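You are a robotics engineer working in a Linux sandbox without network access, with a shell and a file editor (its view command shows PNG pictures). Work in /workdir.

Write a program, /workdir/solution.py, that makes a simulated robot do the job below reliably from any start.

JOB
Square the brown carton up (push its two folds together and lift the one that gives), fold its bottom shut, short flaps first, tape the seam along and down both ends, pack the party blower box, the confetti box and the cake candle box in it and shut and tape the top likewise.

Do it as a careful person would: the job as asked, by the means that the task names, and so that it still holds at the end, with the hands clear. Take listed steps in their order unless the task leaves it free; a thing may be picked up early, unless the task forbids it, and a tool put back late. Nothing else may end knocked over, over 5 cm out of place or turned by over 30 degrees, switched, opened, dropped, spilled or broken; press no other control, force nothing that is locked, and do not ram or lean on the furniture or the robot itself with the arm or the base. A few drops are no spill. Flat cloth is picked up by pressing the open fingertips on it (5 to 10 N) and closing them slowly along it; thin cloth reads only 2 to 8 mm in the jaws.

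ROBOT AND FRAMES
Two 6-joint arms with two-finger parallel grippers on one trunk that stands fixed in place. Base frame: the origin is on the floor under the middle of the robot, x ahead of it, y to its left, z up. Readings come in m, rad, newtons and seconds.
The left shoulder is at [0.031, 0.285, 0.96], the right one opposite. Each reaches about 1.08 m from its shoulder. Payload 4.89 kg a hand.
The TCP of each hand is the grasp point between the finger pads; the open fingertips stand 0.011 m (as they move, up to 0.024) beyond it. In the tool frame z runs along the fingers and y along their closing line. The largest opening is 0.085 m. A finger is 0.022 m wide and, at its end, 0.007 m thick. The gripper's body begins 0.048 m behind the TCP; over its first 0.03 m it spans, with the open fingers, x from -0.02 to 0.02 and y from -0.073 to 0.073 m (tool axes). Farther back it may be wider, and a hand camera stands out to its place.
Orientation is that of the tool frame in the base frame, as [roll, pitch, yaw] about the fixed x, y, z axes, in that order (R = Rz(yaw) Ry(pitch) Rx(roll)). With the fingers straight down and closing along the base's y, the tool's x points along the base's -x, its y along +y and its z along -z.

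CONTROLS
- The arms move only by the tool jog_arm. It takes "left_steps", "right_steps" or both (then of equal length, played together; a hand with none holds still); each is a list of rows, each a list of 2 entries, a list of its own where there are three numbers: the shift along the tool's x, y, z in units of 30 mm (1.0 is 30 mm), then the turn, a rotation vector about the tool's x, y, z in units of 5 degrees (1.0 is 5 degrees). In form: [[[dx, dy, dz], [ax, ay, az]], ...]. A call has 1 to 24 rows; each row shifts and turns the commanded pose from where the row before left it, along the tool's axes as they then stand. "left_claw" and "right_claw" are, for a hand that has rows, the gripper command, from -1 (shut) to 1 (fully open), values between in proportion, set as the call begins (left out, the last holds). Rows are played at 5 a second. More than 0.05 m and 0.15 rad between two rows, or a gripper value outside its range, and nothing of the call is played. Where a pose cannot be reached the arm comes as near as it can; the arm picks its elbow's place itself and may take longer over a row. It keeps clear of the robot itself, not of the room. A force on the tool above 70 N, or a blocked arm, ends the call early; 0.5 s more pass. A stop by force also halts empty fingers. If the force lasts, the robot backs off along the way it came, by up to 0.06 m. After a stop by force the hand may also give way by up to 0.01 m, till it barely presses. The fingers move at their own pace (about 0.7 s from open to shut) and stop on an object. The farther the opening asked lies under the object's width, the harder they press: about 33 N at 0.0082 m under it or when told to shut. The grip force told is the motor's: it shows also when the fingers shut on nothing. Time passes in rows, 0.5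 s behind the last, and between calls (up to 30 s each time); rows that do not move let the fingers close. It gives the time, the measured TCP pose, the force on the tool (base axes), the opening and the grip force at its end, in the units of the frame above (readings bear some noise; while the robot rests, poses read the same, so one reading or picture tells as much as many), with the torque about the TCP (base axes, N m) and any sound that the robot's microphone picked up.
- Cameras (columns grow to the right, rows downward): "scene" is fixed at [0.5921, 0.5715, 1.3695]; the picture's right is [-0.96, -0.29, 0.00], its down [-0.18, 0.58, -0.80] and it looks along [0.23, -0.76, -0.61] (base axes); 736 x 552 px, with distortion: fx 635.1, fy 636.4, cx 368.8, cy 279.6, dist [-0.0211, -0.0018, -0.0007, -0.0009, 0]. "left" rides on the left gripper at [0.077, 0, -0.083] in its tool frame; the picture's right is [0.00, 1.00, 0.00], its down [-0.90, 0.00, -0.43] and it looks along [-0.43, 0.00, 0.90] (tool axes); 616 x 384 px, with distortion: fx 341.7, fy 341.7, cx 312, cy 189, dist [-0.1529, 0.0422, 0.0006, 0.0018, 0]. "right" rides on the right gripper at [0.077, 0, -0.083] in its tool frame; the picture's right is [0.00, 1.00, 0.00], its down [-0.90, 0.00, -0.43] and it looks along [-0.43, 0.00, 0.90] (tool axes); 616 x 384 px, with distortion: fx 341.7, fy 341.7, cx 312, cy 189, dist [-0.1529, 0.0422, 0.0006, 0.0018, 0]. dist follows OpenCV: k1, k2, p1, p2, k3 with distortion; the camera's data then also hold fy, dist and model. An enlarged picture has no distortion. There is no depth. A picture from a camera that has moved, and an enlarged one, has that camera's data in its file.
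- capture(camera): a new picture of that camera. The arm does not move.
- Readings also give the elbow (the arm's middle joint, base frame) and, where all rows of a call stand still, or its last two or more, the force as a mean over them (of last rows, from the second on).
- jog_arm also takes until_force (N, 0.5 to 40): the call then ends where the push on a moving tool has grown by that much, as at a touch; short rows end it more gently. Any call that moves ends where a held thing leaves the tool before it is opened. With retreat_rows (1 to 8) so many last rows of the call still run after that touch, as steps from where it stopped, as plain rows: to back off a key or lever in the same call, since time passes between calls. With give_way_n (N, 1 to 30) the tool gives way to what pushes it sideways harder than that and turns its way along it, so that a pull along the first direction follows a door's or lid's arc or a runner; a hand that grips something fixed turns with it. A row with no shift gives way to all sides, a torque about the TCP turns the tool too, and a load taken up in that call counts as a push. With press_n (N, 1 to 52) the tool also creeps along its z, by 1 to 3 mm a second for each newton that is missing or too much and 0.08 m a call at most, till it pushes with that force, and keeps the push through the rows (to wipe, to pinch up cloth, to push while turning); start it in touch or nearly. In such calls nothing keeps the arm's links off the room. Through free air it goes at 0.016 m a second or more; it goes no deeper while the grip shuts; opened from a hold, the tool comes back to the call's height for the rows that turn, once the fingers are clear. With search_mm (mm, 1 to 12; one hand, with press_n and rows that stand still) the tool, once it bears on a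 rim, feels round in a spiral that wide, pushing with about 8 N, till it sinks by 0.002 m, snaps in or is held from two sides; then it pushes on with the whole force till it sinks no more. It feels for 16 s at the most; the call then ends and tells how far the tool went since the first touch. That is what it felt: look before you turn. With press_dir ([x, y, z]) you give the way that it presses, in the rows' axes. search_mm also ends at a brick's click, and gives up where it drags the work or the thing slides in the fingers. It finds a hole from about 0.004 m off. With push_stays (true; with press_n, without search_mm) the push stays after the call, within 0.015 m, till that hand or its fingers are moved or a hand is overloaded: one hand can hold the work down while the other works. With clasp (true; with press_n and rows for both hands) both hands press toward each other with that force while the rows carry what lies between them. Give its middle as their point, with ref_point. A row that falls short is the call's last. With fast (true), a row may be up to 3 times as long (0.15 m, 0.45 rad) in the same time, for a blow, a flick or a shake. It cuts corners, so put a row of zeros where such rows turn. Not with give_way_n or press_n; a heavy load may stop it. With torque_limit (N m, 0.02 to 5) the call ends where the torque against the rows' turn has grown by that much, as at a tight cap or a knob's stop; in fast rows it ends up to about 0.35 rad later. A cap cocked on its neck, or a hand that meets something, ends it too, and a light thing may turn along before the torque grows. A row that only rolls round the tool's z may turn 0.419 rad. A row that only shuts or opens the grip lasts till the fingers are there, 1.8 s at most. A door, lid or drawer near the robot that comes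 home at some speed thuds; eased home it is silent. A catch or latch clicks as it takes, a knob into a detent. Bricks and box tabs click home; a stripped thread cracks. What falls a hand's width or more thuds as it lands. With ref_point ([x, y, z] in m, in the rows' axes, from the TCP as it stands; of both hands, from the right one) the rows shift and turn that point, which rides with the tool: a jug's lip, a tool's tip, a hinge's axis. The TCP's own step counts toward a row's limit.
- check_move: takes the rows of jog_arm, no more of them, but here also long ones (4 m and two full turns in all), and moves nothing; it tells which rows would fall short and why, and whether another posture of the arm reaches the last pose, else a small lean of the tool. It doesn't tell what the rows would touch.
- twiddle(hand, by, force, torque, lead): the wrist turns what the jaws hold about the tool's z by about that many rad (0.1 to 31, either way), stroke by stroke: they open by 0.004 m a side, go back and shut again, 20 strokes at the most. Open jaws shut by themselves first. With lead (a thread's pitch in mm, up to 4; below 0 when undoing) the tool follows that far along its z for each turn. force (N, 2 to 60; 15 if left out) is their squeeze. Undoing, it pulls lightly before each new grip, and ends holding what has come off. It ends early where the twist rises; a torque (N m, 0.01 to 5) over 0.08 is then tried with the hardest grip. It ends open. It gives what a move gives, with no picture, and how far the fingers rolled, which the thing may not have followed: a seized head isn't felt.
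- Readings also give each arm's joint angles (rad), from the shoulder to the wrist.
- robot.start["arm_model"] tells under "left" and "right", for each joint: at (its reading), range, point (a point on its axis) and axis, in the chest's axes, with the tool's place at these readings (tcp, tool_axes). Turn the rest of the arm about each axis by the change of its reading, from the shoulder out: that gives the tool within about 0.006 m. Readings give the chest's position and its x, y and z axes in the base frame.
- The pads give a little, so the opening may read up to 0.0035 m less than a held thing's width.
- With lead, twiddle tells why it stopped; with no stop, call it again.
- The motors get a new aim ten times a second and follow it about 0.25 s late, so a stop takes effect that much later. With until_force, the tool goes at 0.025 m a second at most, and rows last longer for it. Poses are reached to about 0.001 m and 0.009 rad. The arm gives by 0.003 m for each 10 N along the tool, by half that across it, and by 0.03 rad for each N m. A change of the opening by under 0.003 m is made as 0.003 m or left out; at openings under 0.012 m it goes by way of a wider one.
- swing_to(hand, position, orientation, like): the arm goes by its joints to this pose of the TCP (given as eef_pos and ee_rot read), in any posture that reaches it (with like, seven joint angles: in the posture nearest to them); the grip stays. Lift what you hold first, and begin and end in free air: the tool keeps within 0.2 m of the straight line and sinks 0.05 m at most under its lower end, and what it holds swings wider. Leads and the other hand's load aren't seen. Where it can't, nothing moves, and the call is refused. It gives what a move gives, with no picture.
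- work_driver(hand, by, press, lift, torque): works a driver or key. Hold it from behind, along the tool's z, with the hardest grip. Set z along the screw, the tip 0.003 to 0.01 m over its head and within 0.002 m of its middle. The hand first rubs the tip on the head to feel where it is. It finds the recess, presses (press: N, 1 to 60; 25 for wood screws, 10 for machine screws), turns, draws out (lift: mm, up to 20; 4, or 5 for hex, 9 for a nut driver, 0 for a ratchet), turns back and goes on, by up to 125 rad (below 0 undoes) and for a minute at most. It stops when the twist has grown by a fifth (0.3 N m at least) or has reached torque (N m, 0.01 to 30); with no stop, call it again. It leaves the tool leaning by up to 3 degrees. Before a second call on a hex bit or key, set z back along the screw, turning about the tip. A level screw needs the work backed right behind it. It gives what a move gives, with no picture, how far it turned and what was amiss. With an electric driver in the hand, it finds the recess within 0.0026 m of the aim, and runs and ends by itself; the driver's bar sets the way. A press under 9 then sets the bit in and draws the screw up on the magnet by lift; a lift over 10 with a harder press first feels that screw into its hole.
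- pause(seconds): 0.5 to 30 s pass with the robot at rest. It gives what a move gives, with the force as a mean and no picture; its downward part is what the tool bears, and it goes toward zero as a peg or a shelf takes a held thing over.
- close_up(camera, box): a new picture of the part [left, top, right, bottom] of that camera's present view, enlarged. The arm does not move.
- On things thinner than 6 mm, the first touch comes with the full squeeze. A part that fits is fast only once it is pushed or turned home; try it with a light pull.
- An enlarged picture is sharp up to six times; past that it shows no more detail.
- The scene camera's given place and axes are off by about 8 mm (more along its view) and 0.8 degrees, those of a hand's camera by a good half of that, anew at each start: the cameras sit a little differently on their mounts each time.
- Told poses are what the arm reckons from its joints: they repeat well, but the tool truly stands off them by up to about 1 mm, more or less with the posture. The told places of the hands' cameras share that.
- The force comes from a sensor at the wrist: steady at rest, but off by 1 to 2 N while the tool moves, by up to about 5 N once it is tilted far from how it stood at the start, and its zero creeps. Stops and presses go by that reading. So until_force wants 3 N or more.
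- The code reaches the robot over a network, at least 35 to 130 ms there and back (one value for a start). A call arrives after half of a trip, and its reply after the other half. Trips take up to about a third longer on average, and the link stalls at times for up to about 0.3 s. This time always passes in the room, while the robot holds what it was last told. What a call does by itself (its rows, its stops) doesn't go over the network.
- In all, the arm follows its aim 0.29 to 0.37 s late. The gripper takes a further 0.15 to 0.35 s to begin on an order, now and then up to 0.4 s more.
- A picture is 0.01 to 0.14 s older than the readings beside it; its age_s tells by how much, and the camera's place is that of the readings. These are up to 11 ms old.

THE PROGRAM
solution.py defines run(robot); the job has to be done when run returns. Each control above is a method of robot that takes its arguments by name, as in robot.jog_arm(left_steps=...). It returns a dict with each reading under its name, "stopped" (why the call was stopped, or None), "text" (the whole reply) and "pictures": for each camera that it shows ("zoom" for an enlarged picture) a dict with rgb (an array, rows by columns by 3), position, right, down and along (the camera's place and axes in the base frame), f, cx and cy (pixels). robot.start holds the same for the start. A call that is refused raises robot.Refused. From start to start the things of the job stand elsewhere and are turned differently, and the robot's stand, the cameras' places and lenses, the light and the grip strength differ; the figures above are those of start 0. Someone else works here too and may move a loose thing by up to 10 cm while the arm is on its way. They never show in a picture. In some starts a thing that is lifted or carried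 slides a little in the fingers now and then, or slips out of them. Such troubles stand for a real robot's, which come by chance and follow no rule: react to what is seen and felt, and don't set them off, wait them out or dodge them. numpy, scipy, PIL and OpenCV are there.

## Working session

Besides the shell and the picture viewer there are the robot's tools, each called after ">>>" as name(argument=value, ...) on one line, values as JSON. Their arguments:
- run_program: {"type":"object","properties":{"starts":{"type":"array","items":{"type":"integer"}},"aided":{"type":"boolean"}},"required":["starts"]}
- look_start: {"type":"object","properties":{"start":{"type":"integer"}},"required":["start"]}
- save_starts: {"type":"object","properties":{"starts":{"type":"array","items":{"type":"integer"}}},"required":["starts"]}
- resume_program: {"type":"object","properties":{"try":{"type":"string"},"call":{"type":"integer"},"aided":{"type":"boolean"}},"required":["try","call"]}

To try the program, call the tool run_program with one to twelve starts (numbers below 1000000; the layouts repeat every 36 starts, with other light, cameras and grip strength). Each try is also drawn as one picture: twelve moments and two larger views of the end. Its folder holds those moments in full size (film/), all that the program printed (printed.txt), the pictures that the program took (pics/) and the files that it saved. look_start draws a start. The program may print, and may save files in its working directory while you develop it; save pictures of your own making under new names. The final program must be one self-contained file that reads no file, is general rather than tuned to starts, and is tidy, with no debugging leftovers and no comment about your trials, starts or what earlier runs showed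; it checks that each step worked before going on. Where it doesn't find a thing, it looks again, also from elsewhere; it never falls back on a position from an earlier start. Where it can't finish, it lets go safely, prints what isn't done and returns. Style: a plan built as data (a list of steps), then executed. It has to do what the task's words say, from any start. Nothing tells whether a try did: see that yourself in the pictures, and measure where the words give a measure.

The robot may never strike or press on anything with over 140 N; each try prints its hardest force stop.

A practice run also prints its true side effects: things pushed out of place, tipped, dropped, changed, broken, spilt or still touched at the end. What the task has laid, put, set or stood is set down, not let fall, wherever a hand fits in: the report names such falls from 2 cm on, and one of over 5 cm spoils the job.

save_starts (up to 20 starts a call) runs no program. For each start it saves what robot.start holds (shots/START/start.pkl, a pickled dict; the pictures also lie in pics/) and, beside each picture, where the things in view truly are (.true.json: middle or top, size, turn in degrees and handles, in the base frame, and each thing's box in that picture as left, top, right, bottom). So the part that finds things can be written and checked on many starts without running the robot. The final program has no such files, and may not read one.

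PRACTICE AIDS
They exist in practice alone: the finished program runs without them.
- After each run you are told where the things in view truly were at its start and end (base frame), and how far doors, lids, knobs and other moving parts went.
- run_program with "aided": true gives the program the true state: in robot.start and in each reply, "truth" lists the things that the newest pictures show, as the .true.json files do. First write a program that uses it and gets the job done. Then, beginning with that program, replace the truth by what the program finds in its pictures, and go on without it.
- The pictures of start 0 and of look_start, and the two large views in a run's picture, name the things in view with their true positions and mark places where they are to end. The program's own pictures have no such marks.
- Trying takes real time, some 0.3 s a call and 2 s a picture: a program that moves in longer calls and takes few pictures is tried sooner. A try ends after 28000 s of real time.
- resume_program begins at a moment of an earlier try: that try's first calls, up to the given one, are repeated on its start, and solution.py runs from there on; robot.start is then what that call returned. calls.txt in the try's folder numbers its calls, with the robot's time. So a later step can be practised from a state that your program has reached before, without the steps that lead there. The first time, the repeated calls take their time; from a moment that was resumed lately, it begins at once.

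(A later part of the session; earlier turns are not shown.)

>>> run_program(starts=[1043,1044,1046,1049,1052,1055,1058,1063,1068,1071], aided=true)

```text
start 1043: the program ran to its end; ended at 1490 s after 635 calls; force stops 0; side effects: parcel blowers was dropped, not set down; parcel confetti was dropped, not set down; party blower box was let fall 23 cm into its place; confetti box was let fall 22 cm into its place; picture: runs/060_start1043/film.png
truly, at the start (base frame, m): brown carton middle [0.756, -0.236, 0.742], turned -86.0 degrees; party blower box middle [0.757, 0.055, 0.768], turned 17.0 degrees; brown carton inside top [0.712, -0.238, 0.818], turned -86.0 degrees; confetti box middle [0.727, 0.146, 0.767], turned 21.0 degrees; cake candle box middle [0.787, -0.035, 0.763], turned 17.0 degrees; order board middle [0.757, 0.055, 0.745], turned 19.0 degrees; brown carton back bottom flap middle [0.677, -0.391, 0.751], turned to 0.0 degrees (shut 90.0, open 0.0); brown carton back wall middle [0.766, -0.385, 0.751], turned to 178.0 degrees (shut 90.0, open 0.0); brown carton front bottom flap middle [0.668, -0.241, 0.742], turned to 0.0 degrees (shut 90.0, open 0.0); brown carton left bottom flap middle [0.669, -0.206, 0.748], turned to 0.0 degrees (shut 90.0, open 0.0); brown carton back top flap middle [0.855, -0.38, 0.751], turned to 0.0 degrees (shut 90.0, open 0.0); brown carton left wall middle [0.754, -0.201, 0.748], turned to 2.0 degrees (shut 90.0, open 0.0); brown carton front top flap middle [0.845, -0.23, 0.742], turned to 0.0 degrees (shut 90.0, open 0.0); brown carton left top flap middle [0.839, -0.195, 0.748], turned to 0.0 degrees (shut 90.0, open 0.0); carton leaflet middle [1.037, -0.3, 0.873], turned -92.0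 degrees; red tape gun middle [0.815, -0.636, 0.769], turned 11.0 degrees
truly, at the end (base frame, m): brown carton middle [0.736, -0.159, 0.792], turned -40.0 degrees; cake candle box middle [0.689, -0.221, 0.823], turned 50.0 degrees; brown carton back top flap middle [0.659, -0.255, 0.866], turned to 53.3 degrees (shut 90.0, open 0.0); brown carton back wall middle [0.639, -0.279, 0.792], turned to 91.3 degrees (shut 90.0, open 0.0); brown carton right top flap middle [0.743, -0.267, 0.84], turned to 88.4 degrees (shut 90.0, open 0.0)
truly, parts that move: brown carton back bottom flap turns from 90 (shut) to 0 (open) degrees: 0 at the start, -9.2 to 90.5 on the way, 90.1 at the end; brown carton back wall turns from 90 (shut) to 0 (open) degrees: 178 at the start, 45 to 178 on the way, 91.3 at the end; brown carton front bottom flap turns from 90 (shut) to 0 (open) degrees: 0 at the start, -1.5 to 90.5 on the way, 90.1 at the end; brown carton left bottom flap turns from 90 (shut) to 0 (open) degrees: 0 at the start, 0 to 159.3 on the way, 89.7 at the end; brown carton back top flap turns from 90 (shut) to 0 (open) degrees: 0 at the start, -65.2 to 90.3 on the way, 53.3 at the end; brown carton left wall turns from 90 (shut) to 0 (open) degrees: 2 at the start, 2 to 135 on the way, 88.7 at the end; brown carton front top flap turns from 90 (shut) to 0 (open) degrees: 0 at the start, -57.5 to 90.3 on the way, 53.3 at the end; brown carton left top flap turns from 90 (shut) to 0 (open) degrees: 0 at the start, -1 to 163.8 on the way, 88.1 at the end
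Setback while trying to pack the party blower box: INJECTED drop of the party blower box at 0.99, [ 716. -231. 1022.].
Setback while trying to pack the confetti box: INJECTED drop of the confetti box at 0.85, [ 729. -192. 1030.].
Setback while trying to tape the top: INJECTED drop of the tape gun at 0.33, [ 789. -576. 1102.].
Setback while trying to tape the top: the gun is not to be seen.
Setback while trying to tape the top: the gun is not to be seen.
Setback while trying to tape the top: the gun is not to be seen.
Setback while trying to tape the top: the gun is not to be seen.
Setback while trying to tape the top: the gun is not to be seen.
Setback while trying to tape the top: the gun is not to be seen.
Setback while trying to tape the top: the gun is not to be seen.
Setback while trying to tape the top: the gun is not to be seen.
Not done: tape the top; put the tape gun back after the top; check the top's tape; take the hands away.

start 1044: the program ran to its end; ended at 2090 s after 879 calls; force stops 0; side effects: parcel blowers was dropped, not set down; party blower box was let fall 22 cm into its place; picture: runs/060_start1044/film.png
truly, at the start (base frame, m): brown carton middle [0.791, -0.22, 0.742], turned -100.0 degrees; party blower box middle [0.815, 0.094, 0.768], turned -176.0 degrees; brown carton inside top [0.747, -0.212, 0.818], turned -100.0 degrees; confetti box middle [0.825, 0.0, 0.767], turned -172.0 degrees; cake candle box middle [0.805, 0.189, 0.763], turned -176.0 degrees; brown carton back bottom flap middle [0.677, -0.351, 0.751], turned to 0.0 degrees (shut 90.0, open 0.0); brown carton front bottom flap middle [0.704, -0.204, 0.742], turned to 0.0 degrees (shut 90.0, open 0.0); brown carton left bottom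 flap middle [0.714, -0.17, 0.748], turned to 0.0 degrees (shut 90.0, open 0.0); order board middle [0.815, 0.094, 0.745], turned -174.0 degrees; brown carton back wall middle [0.764, -0.367, 0.751], turned to 178.0 degrees (shut 90.0, open 0.0); brown carton left wall middle [0.797, -0.185, 0.748], turned to 2.0 degrees (shut 90.0, open 0.0); brown carton back top flap middle [0.852, -0.383, 0.751], turned to 0.0 degrees (shut 90.0, open 0.0)
truly, at the end (base frame, m): brown carton middle [0.855, -0.148, 0.792], turned -42.0 degrees; party blower box middle [0.798, -0.206, 0.761], turned -131.0 degrees; confetti box middle [0.825, 0.009, 0.767], turned -174.0 degrees; cake candle box middle [0.805, 0.189, 0.763], turned -176.0 degrees; brown carton back top flap middle [0.733, -0.277, 0.873], turned to -38.6 degrees (shut 90.0, open 0.0)
truly, parts that move: brown carton back bottom flap turns from 90 (shut) to 0 (open) degrees: 0 at the start, -9.6 to 90.5 on the way, 90 at the end; brown carton front bottom flap turns from 90 (shut) to 0 (open) degrees: 0 at the start, -1.5 to 90.5 on the way, 90 at the end; brown carton left bottom flap turns from 90 (shut) to 0 (open) degrees: 0 at the start, 0 to 158.9 on the way, 89.7 at the end; brown carton back wall turns from 90 (shut) to 0 (open) degrees: 178 at the start, 45 to 178 on the way, 87.6 at the end; brown carton left wall turns from 90 (shut) to 0 (open) degrees: 2 at the start, 2 to 135 on the way, 92.4 at the end; brown carton back top flap turns from 90 (shut) to 0 (open) degrees: 0 at the start, -78.3 to 9.2 on the way, -38.6 at the end; brown carton left top flap turns from 90 (shut) to 0 (open) degrees: 0 at the start, -1 to 0.4 on the way, 0.3 at the end; brown carton front top flap turns from 90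 (shut) to 0 (open) degrees: 0 at the start, -75.9 to 2.2 on the way, -37.5 at the end
Setback while trying to tape the bottom: a push met nothing.
Setback while trying to tape the bottom: the tape gun's handle is not gripped at the right place.
Setback while trying to pack the party blower box: INJECTED drop of the party blower box at 0.86, [ 771. -150. 1035.].
Setback while trying to pack the party blower box: the party blower box does not come to lie in the carton.
Setback while trying to pack the party blower box: the party blower box has slipped out of the fingers.
Setback while trying to pack the party blower box: the party blower box has slipped out of the fingers.
Setback while trying to pack the party blower box: a hand has met something on its way in.
Setback while trying to pack the party blower box: the party blower box has slipped out of the fingers.
Setback while trying to pack the party blower box: the party blower box has slipped out of the fingers.
Setback while trying to pack the party blower box: the party blower box has slipped out of the fingers.
Setback while trying to pack the party blower box: the party blower box is not where it should be.
Not done: pack the party blower box; pack the confetti box; pack the cake candle box; fold the top's short flaps; fold the top's long flaps; tape the top; put the tape gun back after the top; check the top's tape; take the hands away.

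start 1046: the program ran to its end; ended at 1316 s after 573 calls; force stops 0; side effects: none; picture: runs/060_start1046/film.png
truly, at the start (base frame, m): brown carton middle [0.828, -0.171, 0.742], turned -101.0 degrees; party blower box middle [0.821, 0.138, 0.768], turned -178.0 degrees; brown carton inside top [0.785, -0.163, 0.818], turned -101.0 degrees; confetti box middle [0.826, 0.044, 0.767], turned -174.0 degrees; cake candle box middle [0.815, 0.233, 0.763], turned -178.0 degrees; order board middle [0.821, 0.138, 0.745], turned -177.0 degrees; brown carton back bottom flap middle [0.713, -0.302, 0.751], turned to 0.0 degrees (shut 90.0, open 0.0); brown carton back wall middle [0.801, -0.319, 0.751], turned to 178.0 degrees (shut 90.0, open 0.0); brown carton front bottom flap middle [0.741, -0.155, 0.742], turned to 0.0 degrees (shut 90.0, open 0.0); brown carton left bottom flap middle [0.751, -0.121, 0.748], turned to 0.0 degrees (shut 90.0, open 0.0); brown carton back top flap middle [0.888, -0.335, 0.751], turned to 0.0 degrees (shut 90.0, open 0.0); brown carton left wall middle [0.835, -0.137, 0.748], turned to 2.0 degrees (shut 90.0, open 0.0); brown carton front top flap middle [0.916, -0.188, 0.742], turned to 0.0 degrees (shut 90.0, open 0.0); brown carton left top flap middle [0.918, -0.153, 0.748], turned to 0.0 degrees (shut 90.0, open 0.0)
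truly, at the end (base frame, m): brown carton middle [0.712, -0.238, 0.744], turned -32.0 degrees; confetti box middle [0.804, -0.056, 0.756], turned 155.0 degrees; cake candle box middle [0.815, 0.233, 0.763], turned -178.0 degrees; brown carton back bottom flap middle [0.689, -0.289, 0.857], turned to 90.2 degrees (shut 90.0, open 0.0); brown carton back wall middle [0.714, -0.247, 0.897], turned to 92.5 degrees (shut 90.0, open 0.0); brown carton left bottom flap middle [0.626, -0.244, 0.817], turned to 89.9 degrees (shut 90.0, open 0.0); brown carton right bottom flap middle [0.752, -0.321, 0.82], turned to 89.9 degrees (shut 90.0, open 0.0)
truly, parts that move: brown carton back bottom flap turns from 90 (shut) to 0 (open) degrees: 0 at the start, -9.5 to 90.4 on the way, 90.2 at the end; brown carton back wall turns from 90 (shut) to 0 (open) degrees: 178 at the start, 45.2 to 178 on the way, 92.5 at the end; brown carton front bottom flap turns from 90 (shut) to 0 (open) degrees: 0 at the start, -1.5 to 90.4 on the way, 90.2 at the end; brown carton left bottom flap turns from 90 (shut) to 0 (open) degrees: 0 at the start, 0 to 159.3 on the way, 89.9 at the end; brown carton back top flap turns from 90 (shut) to 0 (open) degrees: 0 at the start, -60.8 to 10.4 on the way, 9.6 at the end; brown carton left wall turns from 90 (shut) to 0 (open) degrees: 2 at the start, 2 to 134.8 on the way, 87.5 at the end; brown carton front top flap turns from 90 (shut) to 0 (open) degrees: 0 at the start, -64.6 to 2.2 on the way, -5.9 at the end; brown carton left top flap turns from 90 (shut) to 0 (open) degrees: 0 at the start, -1 to 0 on the way, -0.9 at the end
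Setback while trying to pack the party blower box: INJECTED drop of the party blower box at 0.52, [ 789. -112. 1038.].
Setback while trying to pack the confetti box: INJECTED drop of the confetti box at 0.21, [807. -14. 930.].
Setback while trying to pack the confetti box: a hand has met something on its way in.
Setback while trying to pack the confetti box: a hand has met something on its way in.
Setback while trying to pack the confetti box: a hand has met something on its way in.
Setback while trying to pack the confetti box: a hand has met something on its way in.
Setback while trying to pack the confetti box: a hand has met something on its way in.
Setback while trying to pack the confetti box: the carton is not to be seen.
Setback while trying to pack the confetti box: the carton is not to be seen.
Setback while trying to pack the confetti box: the carton is not to be seen.
Not done: pack the confetti box; pack the cake candle box; fold the top's short flaps; fold the top's long flaps; tape the top; put the tape gun back after the top; check the top's tape; take the hands away.

start 1049: the program ran to its end; ended at 1658 s after 700 calls; force stops 0; side effects: parcel blowers was dropped, not set down; party blower box was let fall 20 cm into its place; picture: runs/060_start1049/film.png
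truly, at the start (base frame, m): brown carton middle [0.82, -0.094, 0.742], turned -97.0 degrees; party blower box middle [0.887, 0.203, 0.768], turned 140.0 degrees; brown carton inside top [0.776, -0.089, 0.818], turned -97.0 degrees; confetti box middle [0.828, 0.129, 0.767], turned 144.0 degrees; cake candle box middle [0.947, 0.277, 0.763], turned 140.0 degrees; brown carton back bottom flap middle [0.714, -0.232, 0.751], turned to 0.0 degrees (shut 90.0, open 0.0); brown carton right bottom flap middle [0.713, -0.268, 0.744], turned to -0.0 degrees (shut 90.0, open 0.0); brown carton front bottom flap middle [0.732, -0.084, 0.742], turned to 0.0 degrees (shut 90.0, open 0.0); brown carton back wall middle [0.802, -0.243, 0.751], turned to 178.0 degrees (shut 90.0, open 0.0); brown carton right wall middle [0.798, -0.278, 0.744], turned to 2.0 degrees (shut 90.0, open 0.0); brown carton left bottom flap middle [0.74, -0.049, 0.748], turned to 0.0 degrees (shut 90.0, open 0.0); brown carton left wall middle [0.824, -0.059, 0.748], turned to 2.0 degrees (shut 90.0, open 0.0); brown carton back top flap middle [0.89, -0.254, 0.751], turned to 0.0 degrees (shut 90.0, open 0.0); brown carton right top flap middle [0.882, -0.288, 0.744], turned to -0.0 degrees (shut 90.0, open 0.0)
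truly, at the end (base frame, m): brown carton middle [0.884, -0.07, 0.792], turned -41.0 degrees; party blower box middle [0.837, -0.125, 0.761], turned 49.0 degrees; confetti box middle [0.835, -0.13, 0.795], turned -131.0 degrees; cake candle box middle [0.832, 0.16, 0.763], turned 3.0 degrees
truly, parts that move: brown carton back bottom flap turns from 90 (shut) to 0 (open) degrees: 0 at the start, -9.6 to 90.4 on the way, 90.2 at the end; brown carton right bottom flap turns from 90 (shut) to 0 (open) degrees: -0 at the start, -0 to 172 on the way, 89.9 at the end; brown carton front bottom flap turns from 90 (shut) to 0 (open) degrees: 0 at the start, -1.5 to 90.4 on the way, 90.2 at the end; brown carton back wall turns from 90 (shut) to 0 (open) degrees: 178 at the start, 45.6 to 178 on the way, 92.5 at the end; brown carton right wall turns from 90 (shut) to 0 (open) degrees: 2 at the start, 2 to 134.4 on the way, 87.5 at the end; brown carton left bottom flap turns from 90 (shut) to 0 (open) degrees: 0 at the start, 0 to 159.5 on the way, 89.9 at the end; brown carton left wall turns from 90 (shut) to 0 (open) degrees: 2 at the start, 2 to 134.4 on the way, 87.5 at the end; brown carton back top flap turns from 90 (shut) to 0 (open) degrees: 0 at the start, -74.8 to 2.7 on the way, -35.1 at the end
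Setback while trying to tape the bottom: the tape gun has slipped out of the fingers.
Setback while trying to pack the party blower box: INJECTED drop of the party blower box at 1.00, [ 847. -113.  984.].
Setback while trying to pack the cake candle box: the cake candle box was not between the fingers, which read 0.042 m.
Setback while trying to pack the cake candle box: the right hand cannot reach where it has to go.
Setback while trying to pack the cake candle box: the right hand cannot reach where it has to go.
Setback while trying to pack the cake candle box: the right hand cannot reach where it has to go.
Setback while trying to pack the cake candle box: the right hand cannot reach where it has to go.
Setback while trying to pack the cake candle box: the right hand cannot reach where it has to go.
Setback while trying to pack the cake candle box: the right hand cannot reach where it has to go.
Setback while trying to pack the cake candle box: the right hand cannot reach where it has to go.
Setback while trying to pack the cake candle box: the right hand cannot reach where it has to go.
Not done: pack the cake candle box; fold the top's short flaps; fold the top's long flaps; tape the top; put the tape gun back after the top; check the top's tape; take the hands away.

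start 1052: the program ran to its end; ended at 1499 s after 627 calls; force stops 0; side effects: parcel candles was dropped, not set down; cake candle box was let fall 19 cm into its place; picture: runs/060_start1052/film.png
truly, at the start (base frame, m): party blower box middle [0.85, 0.101, 0.768], turned -31.0 degrees; brown carton inside top [0.856, -0.196, 0.818], turned -118.0 degrees; confetti box middle [0.897, 0.183, 0.767], turned -27.0 degrees; cake candle box middle [0.804, 0.018, 0.763], turned -31.0 degrees; brown carton back bottom flap middle [0.747, -0.308, 0.751], turned to 0.0 degrees (shut 90.0, open 0.0); brown carton right bottom flap middle [0.734, -0.341, 0.744], turned to -0.0 degrees (shut 90.0, open 0.0); order board middle [0.85, 0.101, 0.745], turned -29.0 degrees; brown carton right wall middle [0.809, -0.38, 0.744], turned to 2.0 degrees (shut 90.0, open 0.0); brown carton back wall middle [0.826, -0.349, 0.751], turned to 178.0 degrees (shut 90.0, open 0.0); brown carton front bottom flap middle [0.817, -0.175, 0.742], turned to 0.0 degrees (shut 90.0, open 0.0)
truly, at the end (base frame, m): brown carton middle [0.823, -0.17, 0.792], turned -40.0 degrees; party blower box middle [0.776, -0.228, 0.761], turned 50.0 degrees; confetti box middle [0.774, -0.23, 0.795], turned 42.0 degrees; cake candle box middle [0.769, -0.215, 0.823], turned 45.0 degrees; brown carton back top flap middle [0.716, -0.305, 0.876], turned to -30.1 degrees (shut 90.0, open 0.0)
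truly, parts that move: brown carton back bottom flap turns from 90 (shut) to 0 (open) degrees: 0 at the start, -9.5 to 90.4 on the way, 90.2 at the end; brown carton right bottom flap turns from 90 (shut) to 0 (open) degrees: -0 at the start, -0 to 172 on the way, 89.9 at the end; brown carton right wall turns from 90 (shut) to 0 (open) degrees: 2 at the start, 2 to 134.9 on the way, 87.7 at the end; brown carton back wall turns from 90 (shut) to 0 (open) degrees: 178 at the start, 45.1 to 178 on the way, 92.3 at the end; brown carton front bottom flap turns from 90 (shut) to 0 (open) degrees: 0 at the start, -0.1 to 90.4 on the way, 90.2 at the end; brown carton left bottom flap turns from 90 (shut) to 0 (open) degrees: 0 at the start, 0 to 160 on the way, 89.9 at the end; brown carton left wall turns from 90 (shut) to 0 (open) degrees: 2 at the start, 2 to 134.9 on the way, 87.7 at the end; brown carton right top flap turns from 90 (shut) to 0 (open) degrees: -0 at the start, -0 to 0.8 on the way, 0.8 at the end
Setback while trying to pack the party blower box: INJECTED drop of the party blower box at 0.47, [ 832. -120. 1022.].
Setback while trying to pack the cake candle box: INJECTED drop of the cake candle box at 0.91, [ 788. -217. 1033.].
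Setback while trying to pack the cake candle box: the cake candle box was not between the fingers, which read 0.019 m.
Setback while trying to pack the cake candle box: the cake candle box was not between the fingers, which read 0.020 m.
Setback while trying to pack the cake candle box: the cake candle box was not between the fingers, which read 0.020 m.
Setback while trying to pack the cake candle box: the cake candle box was not between the fingers, which read 0.020 m.
Setback while trying to pack the cake candle box: the cake candle box was not between the fingers, which read 0.019 m.
Setback while trying to pack the cake candle box: the cake candle box was not between the fingers, which read 0.019 m.
Setback while trying to pack the cake candle box: the cake candle box was not between the fingers, which read 0.019 m.
Setback while trying to pack the cake candle box: the cake candle box was not between the fingers, which read 0.020 m.
Not done: pack the cake candle box; fold the top's short flaps; fold the top's long flaps; tape the top; put the tape gun back after the top; check the top's tape; take the hands away.

start 1055: the program ran to its end; ended at 1535 s after 644 calls; force stops 0; side effects: parcel blowers was dropped, not set down; parcel candles was dropped, not set down; party blower box was let fall 32 cm into its place; cake candle box was let fall 13 cm into its place; picture: runs/060_start1055/film.png
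truly, at the start (base frame, m): brown carton middle [0.745, -0.194, 0.742], turned -102.0 degrees; party blower box middle [0.78, 0.062, 0.768], turned 74.0 degrees; brown carton inside top [0.701, -0.185, 0.818], turned -102.0 degrees; confetti box middle [0.688, 0.085, 0.767], turned 78.0 degrees; cake candle box middle [0.872, 0.038, 0.763], turned 74.0 degrees; brown carton back wall middle [0.714, -0.341, 0.751], turned to 178.0 degrees (shut 90.0, open 0.0); brown carton right bottom flap middle [0.624, -0.358, 0.744], turned to -0.0 degrees (shut 90.0, open 0.0); brown carton right wall middle [0.707, -0.376, 0.744], turned to 2.0 degrees (shut 90.0, open 0.0); brown carton back bottom flap middle [0.627, -0.323, 0.751], turned to 0.0 degrees (shut 90.0, open 0.0); brown carton right top flap middle [0.79, -0.393, 0.744], turned to -0.0 degrees (shut 90.0, open 0.0); brown carton back top flap middle [0.801, -0.359, 0.751], turned to 0.0 degrees (shut 90.0, open 0.0); order board middle [0.78, 0.062, 0.745], turned 76.0 degrees; red tape gun middle [0.788, -0.601, 0.769], turned -18.0 degrees; brown carton front bottom flap middle [0.658, -0.176, 0.742], turned to 0.0 degrees (shut 90.0, open 0.0); brown carton left bottom flap middle [0.669, -0.143, 0.748], turned to 0.0 degrees (shut 90.0, open 0.0); brown carton left wall middle [0.752, -0.16, 0.748], turned to 2.0 degrees (shut 90.0, open 0.0)
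truly, at the end (base frame, m): brown carton middle [0.777, -0.077, 0.792], turned -41.0 degrees
truly, parts that move: brown carton back wall turns from 90 (shut) to 0 (open) degrees: 178 at the start, 45 to 178 on the way, 92.6 at the end; brown carton right bottom flap turns from 90 (shut) to 0 (open) degrees: -0 at the start, -0 to 171.6 on the way, 89.7 at the end; brown carton right wall turns from 90 (shut) to 0 (open) degrees: 2 at the start, 2 to 135 on the way, 87.4 at the end; brown carton back bottom flap turns from 90 (shut) to 0 (open) degrees: 0 at the start, -9.4 to 90.4 on the way, 90 at the end; brown carton right top flap turns from 90 (shut) to 0 (open) degrees: -0 at the start, -0 to 166.9 on the way, 90 at the end; brown carton back top flap turns from 90 (shut) to 0 (open) degrees: 0 at the start, -75.5 to 90.3 on the way, 90.3 at the end; brown carton front bottom flap turns from 90 (shut) to 0 (open) degrees: 0 at the start, -1.5 to 90.3 on the way, 90 at the end; brown carton left bottom flap turns from 90 (shut) to 0 (open) degrees: 0 at the start, 0 to 160 on the way, 89.7 at the end
Setback while trying to pack the party blower box: INJECTED drop of the party blower box at 0.79, [ 735. -165. 1112.].
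Setback while trying to pack the party blower box: a hand has met something on its way in.
Setback while trying to pack the party blower box: a hand has met something on its way in.
Setback while trying to pack the party blower box: a hand has met something on its way in.
Setback while trying to pack the party blower box: a hand has met something on its way in.
Setback while trying to pack the cake candle box: INJECTED drop of the cake candle box at 1.00, [ 761. -131.  973.].
Setback while trying to tape the top: INJECTED drop of the tape gun at 0.20, [ 737. -568. 1083.].
The carton is packed and taped.

start 1058: the program ran to its end; ended at 1200 s after 501 calls; force stops 0; side effects: parcel candles was dropped, not set down; parcel confetti was dropped, not set down; confetti box was let fall 17 cm into its place; cake candle box was let fall 18 cm into its place; picture: runs/060_start1058/film.png
truly, at the start (base frame, m): brown carton middle [0.744, -0.192, 0.742], turned -98.0 degrees; party blower box middle [0.752, 0.118, 0.768], turned 180.0 degrees; brown carton inside top [0.7, -0.186, 0.818], turned -98.0 degrees; confetti box middle [0.754, 0.023, 0.767], turned -176.0 degrees; cake candle box middle [0.749, 0.213, 0.763], turned 180.0 degrees; brown carton back bottom flap middle [0.636, -0.328, 0.751], turned to 0.0 degrees (shut 90.0, open 0.0); brown carton right bottom flap middle [0.635, -0.364, 0.744], turned to -0.0 degrees (shut 90.0, open 0.0); order board middle [0.752, 0.118, 0.745], turned -179.0 degrees; brown carton front bottom flap middle [0.656, -0.18, 0.742], turned to 0.0 degrees (shut 90.0, open 0.0); brown carton left bottom flap middle [0.665, -0.145, 0.748], turned to 0.0 degrees (shut 90.0, open 0.0); brown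 carton back wall middle [0.724, -0.34, 0.751], turned to 178.0 degrees (shut 90.0, open 0.0); brown carton right wall middle [0.719, -0.375, 0.744], turned to 2.0 degrees (shut 90.0, open 0.0); brown carton left wall middle [0.749, -0.157, 0.748], turned to 2.0 degrees (shut 90.0, open 0.0); brown carton back top flap middle [0.812, -0.353, 0.751], turned to 0.0 degrees (shut 90.0, open 0.0); brown carton right top flap middle [0.803, -0.387, 0.744], turned to -0.0 degrees (shut 90.0, open 0.0); brown carton front top flap middle [0.832, -0.204, 0.742], turned to 0.0 degrees (shut 90.0, open 0.0)
truly, at the end (base frame, m): brown carton middle [0.748, -0.145, 0.792], turned -41.0 degrees; party blower box middle [0.698, -0.207, 0.761], turned 51.0 degrees; brown carton inside top [0.698, -0.203, 0.748], turned -41.0 degrees; confetti box middle [0.712, -0.191, 0.795], turned 56.0 degrees; cake candle box middle [0.773, -0.062, 0.762], turned 150.0 degrees; brown carton back top flap middle [0.638, -0.278, 0.876], turned to -29.8 degrees (shut 90.0, open 0.0); brown carton back wall middle [0.65, -0.264, 0.792], turned to 91.4 degrees (shut 90.0, open 0.0); brown carton right top flap middle [0.784, -0.277, 0.877], turned to 0.8 degrees (shut 90.0, open 0.0)
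truly, parts that move: brown carton back bottom flap turns from 90 (shut) to 0 (open) degrees: 0 at the start, -9.4 to 90.5 on the way, 90.3 at the end; brown carton right bottom flap turns from 90 (shut) to 0 (open) degrees: -0 at the start, -0 to 172 on the way, 90 at the end; brown carton front bottom flap turns from 90 (shut) to 0 (open) degrees: 0 at the start, 0 to 90.4 on the way, 90.3 at the end; brown carton left bottom flap turns from 90 (shut) to 0 (open) degrees: 0 at the start, 0 to 160.7 on the way, 90 at the end; brown carton back wall turns from 90 (shut) to 0 (open) degrees: 178 at the start, 45 to 178 on the way, 91.4 at the end; brown carton right wall turns from 90 (shut) to 0 (open) degrees: 2 at the start, 2 to 135 on the way, 88.6 at the end; brown carton left wall turns from 90 (shut) to 0 (open) degrees: 2 at the start, 2 to 135 on the way, 88.6 at the end; brown carton back top flap turns from 90 (shut) to 0 (open) degrees: 0 at the start, -61.8 to 3.7 on the way, -29.8 at the end
Setback while trying to pack the confetti box: INJECTED drop of the confetti box at 1.00, [ 712. -189.  979.].
Setback while trying to pack the cake candle box: INJECTED drop of the cake candle box at 0.54, [764. -44. 965.].
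Setback while trying to pack the cake candle box: a hand has met something on its way in.
Setback while trying to pack the cake candle box: a hand has met something on its way in.
Setback while trying to pack the cake candle box: a hand has met something on its way in.
Setback while trying to pack the cake candle box: a hand has met something on its way in.
Setback while trying to pack the cake candle box: a hand has met something on its way in.
Setback while trying to pack the cake candle box: a hand has met something on its way in.
Setback while trying to pack the cake candle box: a hand has met something on its way in.
Setback while trying to pack the cake candle box: a hand has met something on its way in.
Not done: pack the cake candle box; fold the top's short flaps; fold the top's long flaps; tape the top; put the tape gun back after the top; check the top's tape; take the hands away.

start 1063: the program ran to its end; ended at 1635 s after 718 calls; force stops 0; side effects: parcel gun on the floor; parcel blowers was dropped, not set down; parcel confetti was dropped, not set down; party blower box was let fall 31 cm into its place; confetti box was let fall 22 cm into its place; picture: runs/060_start1063/film.png
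truly, at the start (base frame, m): brown carton middle [0.772, -0.062, 0.742], turned -109.0 degrees; party blower box middle [0.809, 0.227, 0.768], turned -81.0 degrees; brown carton inside top [0.73, -0.048, 0.818], turned -109.0 degrees; confetti box middle [0.902, 0.244, 0.767], turned -77.0 degrees; cake candle box middle [0.715, 0.21, 0.763], turned -81.0 degrees; brown carton back bottom flap middle [0.64, -0.175, 0.751], turned to 0.0 degrees (shut 90.0, open 0.0); brown carton back wall middle [0.724, -0.204, 0.751], turned to 178.0 degrees (shut 90.0, open 0.0); brown carton front bottom flap middle [0.688, -0.033, 0.742], turned to 0.0 degrees (shut 90.0, open 0.0); brown carton left bottom flap middle [0.703, -0.001, 0.748], turned to 0.0 degrees (shut 90.0, open 0.0); brown carton back top flap middle [0.808, -0.232, 0.751], turned to 0.0 degrees (shut 90.0, open 0.0); brown carton left wall middle [0.783, -0.029, 0.748], turned to 2.0 degrees (shut 90.0, open 0.0); order board middle [0.809, 0.227, 0.745], turned -80.0 degrees; brown carton front top flap middle [0.856, -0.09, 0.742], turned to 0.0 degrees (shut 90.0, open 0.0); brown carton left top flap middle [0.864, -0.056, 0.748], turned to 0.0 degrees (shut 90.0, open 0.0)
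truly, at the end (base frame, m): brown carton middle [0.778, -0.111, 0.792], turned -42.0 degrees
truly, parts that move: brown carton back bottom flap turns from 90 (shut) to 0 (open) degrees: 0 at the start, -9.4 to 90.5 on the way, 90 at the end; brown carton back wall turns from 90 (shut) to 0 (open) degrees: 178 at the start, 45 to 178 on the way, 91 at the end; brown carton front bottom flap turns from 90 (shut) to 0 (open) degrees: 0 at the start, -0.7 to 90.5 on the way, 90 at the end; brown carton left bottom flap turns from 90 (shut) to 0 (open) degrees: 0 at the start, 0 to 158.4 on the way, 89.7 at the end; brown carton back top flap turns from 90 (shut) to 0 (open) degrees: 0 at the start, -64.6 to 90.9 on the way, 90.3 at the end; brown carton left wall turns from 90 (shut) to 0 (open) degrees: 2 at the start, 2 to 135 on the way, 89 at the end; brown carton front top flap turns from 90 (shut) to 0 (open) degrees: 0 at the start, -54.2 to 90.7 on the way, 90.3 at the end; brown carton left top flap turns from 90 (shut) to 0 (open) degrees: 0 at the start, -1 to 161.6 on the way, 90 at the end
Setback while trying to pack the party blower box: INJECTED drop of the party blower box at 0.86, [ 716. -198. 1100.].
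Setback while trying to pack the confetti box: INJECTED drop of the confetti box at 0.90, [ 746. -149. 1037.].
Setback while trying to put the tape gun back after the top: INJECTED drop of the tape gun at 0.16, [ 581.  -21. 1052.].
Setback while trying to put the tape gun back after the top: the gun is not to be seen.
Setback while trying to put the tape gun back after the top: the gun is not to be seen.
Setback while trying to put the tape gun back after the top: the gun is not to be seen.
Setback while trying to put the tape gun back after the top: the gun is not to be seen.
Setback while trying to put the tape gun back after the top: the gun is not to be seen.
Setback while trying to put the tape gun back after the top: the gun is not to be seen.
Setback while trying to put the tape gun back after the top: the gun is not to be seen.
Setback while trying to put the tape gun back after the top: the gun is not to be seen.
Not done: put the tape gun back after the top; check the top's tape; take the hands away.

start 1068: the program ran to its end; ended at 1584 s after 645 calls; force stops 0; side effects: none; picture: runs/060_start1068/film.png
truly, at the start (base frame, m): party blower box middle [0.806, 0.138, 0.768], turned -56.0 degrees; brown carton inside top [0.783, -0.183, 0.818], turned -115.0 degrees; confetti box middle [0.884, 0.193, 0.767], turned -52.0 degrees; cake candle box middle [0.729, 0.083, 0.763], turned -56.0 degrees; brown carton back bottom flap middle [0.68, -0.3, 0.751], turned to 0.0 degrees (shut 90.0, open 0.0); brown carton right bottom flap middle [0.668, -0.334, 0.744], turned to -0.0 degrees (shut 90.0, open 0.0); brown carton back wall middle [0.76, -0.338, 0.751], turned to 178.0 degrees (shut 90.0, open 0.0); brown carton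 right wall middle [0.745, -0.37, 0.744], turned to 2.0 degrees (shut 90.0, open 0.0); brown carton front bottom flap middle [0.742, -0.164, 0.742], turned to 0.0 degrees (shut 90.0, open 0.0); brown carton left bottom flap middle [0.761, -0.134, 0.748], turned to 0.0 degrees (shut 90.0, open 0.0); brown carton right top flap middle [0.823, -0.405, 0.744], turned to -0.0 degrees (shut 90.0, open 0.0); brown carton back top flap middle [0.841, -0.375, 0.751], turned to 0.0 degrees (shut 90.0, open 0.0); brown carton left wall middle [0.838, -0.17, 0.748], turned to 2.0 degrees (shut 90.0, open 0.0); brown carton front top flap middle [0.904, -0.239, 0.742], turned to 0.0 degrees (shut 90.0, open 0.0); red tape gun middle [0.805, -0.551, 0.769], turned 2.0 degrees; order board middle [0.806, 0.138, 0.745], turned -55.0 degrees
truly, at the end (base frame, m): brown carton middle [0.751, -0.134, 0.792], turned -40.0 degrees; party blower box middle [0.831, -0.113, 0.765], turned 0.0 degrees; brown carton inside top [0.701, -0.193, 0.748], turned -40.0 degrees; confetti box middle [0.884, 0.193, 0.767], turned -52.0 degrees; cake candle box middle [0.729, 0.083, 0.763], turned -56.0 degrees; brown carton back top flap middle [0.643, -0.271, 0.875], turned to -31.8 degrees (shut 90.0, open 0.0); brown carton back wall middle [0.656, -0.256, 0.792], turned to 92.5 degrees (shut 90.0, open 0.0)
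truly, parts that move: brown carton back bottom flap turns from 90 (shut) to 0 (open) degrees: 0 at the start, -9.3 to 90.4 on the way, 90.3 at the end; brown carton right bottom flap turns from 90 (shut) to 0 (open) degrees: -0 at the start, -0 to 171.9 on the way, 90 at the end; brown carton back wall turns from 90 (shut) to 0 (open) degrees: 178 at the start, 45.3 to 178 on the way, 92.5 at the end; brown carton right wall turns from 90 (shut) to 0 (open) degrees: 2 at the start, 2 to 134.7 on the way, 87.5 at the end; brown carton front bottom flap turns from 90 (shut) to 0 (open) degrees: 0 at the start, -1.5 to 90.3 on the way, 90.2 at the end; brown carton left bottom flap turns from 90 (shut) to 0 (open) degrees: 0 at the start, 0 to 158.8 on the way, 90 at the end; brown carton right top flap turns from 90 (shut) to 0 (open) degrees: -0 at the start, -0 to 0.7 on the way, 0.7 at the end; brown carton back top flap turns from 90 (shut) to 0 (open) degrees: 0 at the start, -65.5 to 2.3 on the way, -31.8 at the end
Setback while trying to pack the party blower box: INJECTED drop of the party blower box at 0.25, [795. -87. 997.].
Setback while trying to pack the party blower box: a hand has met something on its way in.
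Setback while trying to pack the party blower box: a hand has met something on its way in.
Setback while trying to pack the party blower box: a hand has met something on its way in.
Setback while trying to pack the party blower box: a hand has met something on its way in.
Setback while trying to pack the party blower box: a hand has met something on its way in.
Setback while trying to pack the party blower box: a hand has met something on its way in.
Setback while trying to pack the party blower box: a hand has met something on its way in.
Setback while trying to pack the party blower box: a hand has met something on its way in.
Not done: pack the party blower box; pack the confetti box; pack the cake candle box; fold the top's short flaps; fold the top's long flaps; tape the top; put the tape gun back after the top; check the top's tape; take the hands away.

start 1071: the program ran to its end; ended at 1216 s after 491 calls; force stops 0; side effects: parcel confetti was dropped, not set down; confetti box was let fall 19 cm into its place; picture: runs/060_start1071/film.png
truly, at the start (base frame, m): brown carton middle [0.746, -0.157, 0.742], turned -109.0 degrees; party blower box middle [0.807, 0.18, 0.768], turned 57.0 degrees; brown carton inside top [0.704, -0.142, 0.818], turned -109.0 degrees; confetti box middle [0.726, 0.229, 0.767], turned 61.0 degrees; cake candle box middle [0.889, 0.131, 0.763], turned 57.0 degrees; brown carton back bottom flap middle [0.613, -0.27, 0.751], turned to 0.0 degrees (shut 90.0, open 0.0); order board middle [0.807, 0.18, 0.745], turned 59.0 degrees; brown carton back wall middle [0.698, -0.299, 0.751], turned to 178.0 degrees (shut 90.0, open 0.0); brown carton right bottom flap middle [0.606, -0.304, 0.744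], turned to -0.0 degrees (shut 90.0, open 0.0); brown carton front bottom flap middle [0.662, -0.128, 0.742], turned to 0.0 degrees (shut 90.0, open 0.0); brown carton right wall middle [0.686, -0.332, 0.744], turned to 2.0 degrees (shut 90.0, open 0.0); brown carton left bottom flap middle [0.677, -0.096, 0.748], turned to 0.0 degrees (shut 90.0, open 0.0); brown carton left wall middle [0.757, -0.123, 0.748], turned to 2.0 degrees (shut 90.0, open 0.0); brown carton back top flap middle [0.782, -0.327, 0.751], turned to 0.0 degrees (shut 90.0, open 0.0); brown carton right top flap middle [0.767, -0.359, 0.744], turned to -0.0 degrees (shut 90.0, open 0.0); brown carton front top flap middle [0.83, -0.185, 0.742], turned to 0.0 degrees (shut 90.0, open 0.0)
truly, at the end (base frame, m): brown carton middle [0.75, -0.135, 0.792], turned -41.0 degrees; party blower box middle [0.703, -0.199, 0.761], turned -133.0 degrees; confetti box middle [0.643, -0.163, 0.787], turned 141.0 degrees; cake candle box middle [0.889, 0.131, 0.763], turned 57.0 degrees; brown carton back top flap middle [0.64, -0.269, 0.876], turned to -31.4 degrees (shut 90.0, open 0.0); brown carton back wall middle [0.653, -0.254, 0.792], turned to 91.4 degrees (shut 90.0, open 0.0)
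truly, parts that move: brown carton back bottom flap turns from 90 (shut) to 0 (open) degrees: 0 at the start, -9.4 to 90.4 on the way, 90.2 at the end; brown carton back wall turns from 90 (shut) to 0 (open) degrees: 178 at the start, 45 to 178 on the way, 91.4 at the end; brown carton right bottom flap turns from 90 (shut) to 0 (open) degrees: -0 at the start, -0 to 172 on the way, 89.9 at the end; brown carton front bottom flap turns from 90 (shut) to 0 (open) degrees: 0 at the start, -0.8 to 90.4 on the way, 90.2 at the end; brown carton right wall turns from 90 (shut) to 0 (open) degrees: 2 at the start, 2 to 135 on the way, 88.6 at the end; brown carton left bottom flap turns from 90 (shut) to 0 (open) degrees: 0 at the start, 0 to 159.4 on the way, 89.9 at the end; brown carton left wall turns from 90 (shut) to 0 (open) degrees: 2 at the start, 2 to 135 on the way, 88.6 at the end; brown carton back top flap turns from 90 (shut) to 0 (open) degrees: 0 at the start, -65.2 to 3.4 on the way, -31.4 at the end
Setback while trying to tape the bottom: the tape gun has slipped out of the fingers.
Setback while trying to pack the confetti box: INJECTED drop of the confetti box at 0.74, [ 738. -102. 1009.].
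Setback while trying to pack the confetti box: a hand has met something on its way in.
Setback while trying to pack the confetti box: a hand has met something on its way in.
Setback while trying to pack the confetti box: a hand has met something on its way in.
Setback while trying to pack the confetti box: a hand has met something on its way in.
Setback while trying to pack the confetti box: a hand has met something on its way in.
Setback while trying to pack the confetti box: a hand has met something on its way in.
Setback while trying to pack the confetti box: a hand has met something on its way in.
Setback while trying to pack the confetti box: a hand has met something on its way in.
Not done: pack the confetti box; pack the cake candle box; fold the top's short flaps; fold the top's long flaps; tape the top; put the tape gun back after the top; check the top's tape; take the hands away.
```

```bash
cd /workdir; for s in 1044 1049 1055; do echo == $s; grep -v "^    ~" runs/060_start$s/log.txt | grep -E "^#|^  carton|^Setb" | sed -n '1,/INJECTED/p' | cut -c1-125 | sed 's/shares//; s/err .*//' | tail -n +9; done
```

```text
== 1044
  carton (0.7269 -0.1982) h49.5 c86 f-1 1 1 0   0.87 moved [1. 5.] 
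# fold the bottom's short flaps t=209 call 88
  carton (0.7216 -0.1972) h49.5 c88 f-3 84 1 93   0.86 moved [-3.  5.] 
# fold the bottom's long flaps t=244 call 100
  carton (0.7169 -0.2041) h49.7 c89 f49 93 40 93   0.74 moved [-8. -1.] 
# tape the bottom t=275 call 111
  carton (0.7178 -0.2037) h49.6 c89 f88 90 91 90   0.86 moved [ 1. -0.] 
Setback while trying to tape the bottom: a push met nothing.
  carton (0.7379 -0.2087) h54.1 c93 f87 90 88 89   0.82 0.82 moved [  9. -18.] 
# tape the bottom t=478 call 209
  carton (0.7379 -0.2087) h54.4 c92 f91 90 90 90   0.85 moved [-0. -0.] 
Setback while trying to tape the bottom: the tape gun's handle is not gripped at the right place.
  carton (0.7303 -0.2036) h53.5 c93 f86 89 87 89   0.81 0.82 moved [-0.  9.] 
# tape the bottom t=593 call 256
  carton (0.7301 -0.2040) h53.6 c92 f91 88 90 90   0.84 moved [-0. -0.] 
# put the tape gun back after the bottom t=728 call 316
# check the bottom's tape t=760 call 326
  carton (0.7341 -0.2023) h55.4 c92 f86 87 87 89   0.82 0.85 moved [ 4. -2.] 
# tip the carton on its side t=780 call 335
  carton (0.7400 -0.2023) h30.0 c88 f0 0 0 0 L  0.53 0.24 moved [0. 0.] 
  carton (0.8787 -0.1363) h4.0 c86 f-3 0 -1 -2 L  0.56 0.22 moved [153. -12.] 
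# stand it on its bottom t=840 call 361
  carton (0.7303 -0.2037) h49.7 c87 f2 -0 1 2   0.83 0.60 moved [-3. -3.] 
# spread the long flaps t=874 call 373
  carton (0.7584 -0.1747) h47.8 c87 f-29 0 -21 2   0.83 moved [40. -3.] 
  carton (0.7589 -0.1748) h48.2 c88 f-38 -0 -51 3   0.81 moved [ 0. -0.] 
# pack the party blower box t=935 call 395
Setback while trying to pack the party blower box: INJECTED drop of the party blower box at 0.86, [ 771. -150. 1035.].
== 1049
  carton (0.7779 -0.1949) h49.9 c85 f-3 2 3 0   0.81 moved [3. 6.] 
# fold the bottom's short flaps t=196 call 82
  carton (0.7718 -0.1928) h49.0 c88 f-3 96 2 96   0.83 moved [-2.  6.] 
# fold the bottom's long flaps t=232 call 94
  carton (0.7639 -0.2021) h49.4 c87 f75 96 41 96   0.74 moved [-12.  -0.] 
# tape the bottom t=263 call 105
  carton (0.7650 -0.2044) h49.6 c87 f91 90 91 90   0.94 moved [-1. -2.] 
Setback while trying to tape the bottom: the tape gun has slipped out of the fingers.
  carton (0.7578 -0.1980) h48.7 c87 f55 89 54 90   0.74 0.86 moved [ 0. 10.] 
# tape the bottom t=361 call 148
  carton (0.7576 -0.1980) h48.7 c88 f91 90 91 90   0.88 moved [-0.  0.] 
# put the tape gun back after the bottom t=530 call 221
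# check the bottom's tape t=565 call 232
  carton (0.7607 -0.2004) h50.5 c88 f89 90 91 89   0.82 0.77 moved [ 0. -4.] 
# tip the carton on its side t=585 call 241
  carton (0.7631 -0.1990) h30.1 c93 f-0 -1 2 3 L  0.93 0.53 moved [3. 0.] 
# stand it on its bottom t=630 call 259
  carton (0.7795 -0.1992) h50.1 c93 f2 -1 2 5   0.83 0.57 moved [ 2. -1.] 
# spread the long flaps t=663 call 271
  carton (0.8086 -0.1640) h49.5 c93 f-19 -1 -6 5   0.78 moved [46.  0.] 
  carton (0.8349 -0.1295) h48.9 c93 f-35 -1 -51 4   0.82 moved [43.  2.] 
# pack the party blower box t=724 call 293
Setback while trying to pack the party blower box: INJECTED drop of the party blower box at 1.00, [ 847. -113.  984.].
== 1055
  carton (0.6963 -0.1967) h49.7 c86 f-2 1 2 -0   0.86 moved [2. 5.] 
# fold the bottom's short flaps t=197 call 85
  carton (0.6916 -0.1956) h48.1 c87 f-3 92 1 96   0.86 moved [-2.  4.] 
# fold the bottom's long flaps t=231 call 97
  carton (0.6834 -0.2061) h48.8 c87 f49 96 41 99   0.77 moved [-13.  -1.] 
# tape the bottom t=261 call 108
  carton (0.6841 -0.2066) h48.8 c87 f91 90 92 90   0.91 moved [ 0. -1.] 
# put the tape gun back after the bottom t=380 call 167
# check the bottom's tape t=412 call 177
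  carton (0.6877 -0.2083) h51.2 c87 f89 90 91 88   0.81 0.77 moved [ 1. -4.] 
# tip the carton on its side t=432 call 186
  carton (0.7401 -0.2102) h30.2 c93 f-2 -2 1 1 L  0.89 0.47 moved [-1. -2.] 
# stand it on its bottom t=473 call 203
  carton (0.6999 -0.2041) h49.7 c92 f3 -1 2 2   0.84 0.54 moved [-3. -3.] 
# spread the long flaps t=507 call 215
  carton (0.7261 -0.1723) h48.8 c93 f-21 -1 -9 2   0.80 moved [41.  1.] 
  carton (0.7478 -0.1454) h48.1 c93 f-30 -2 -56 2   0.69 moved [35.  1.] 
# pack the party blower box t=566 call 238
Setback while trying to pack the party blower box: INJECTED drop of the party blower box at 0.79, [ 735. -165. 1112.].
```

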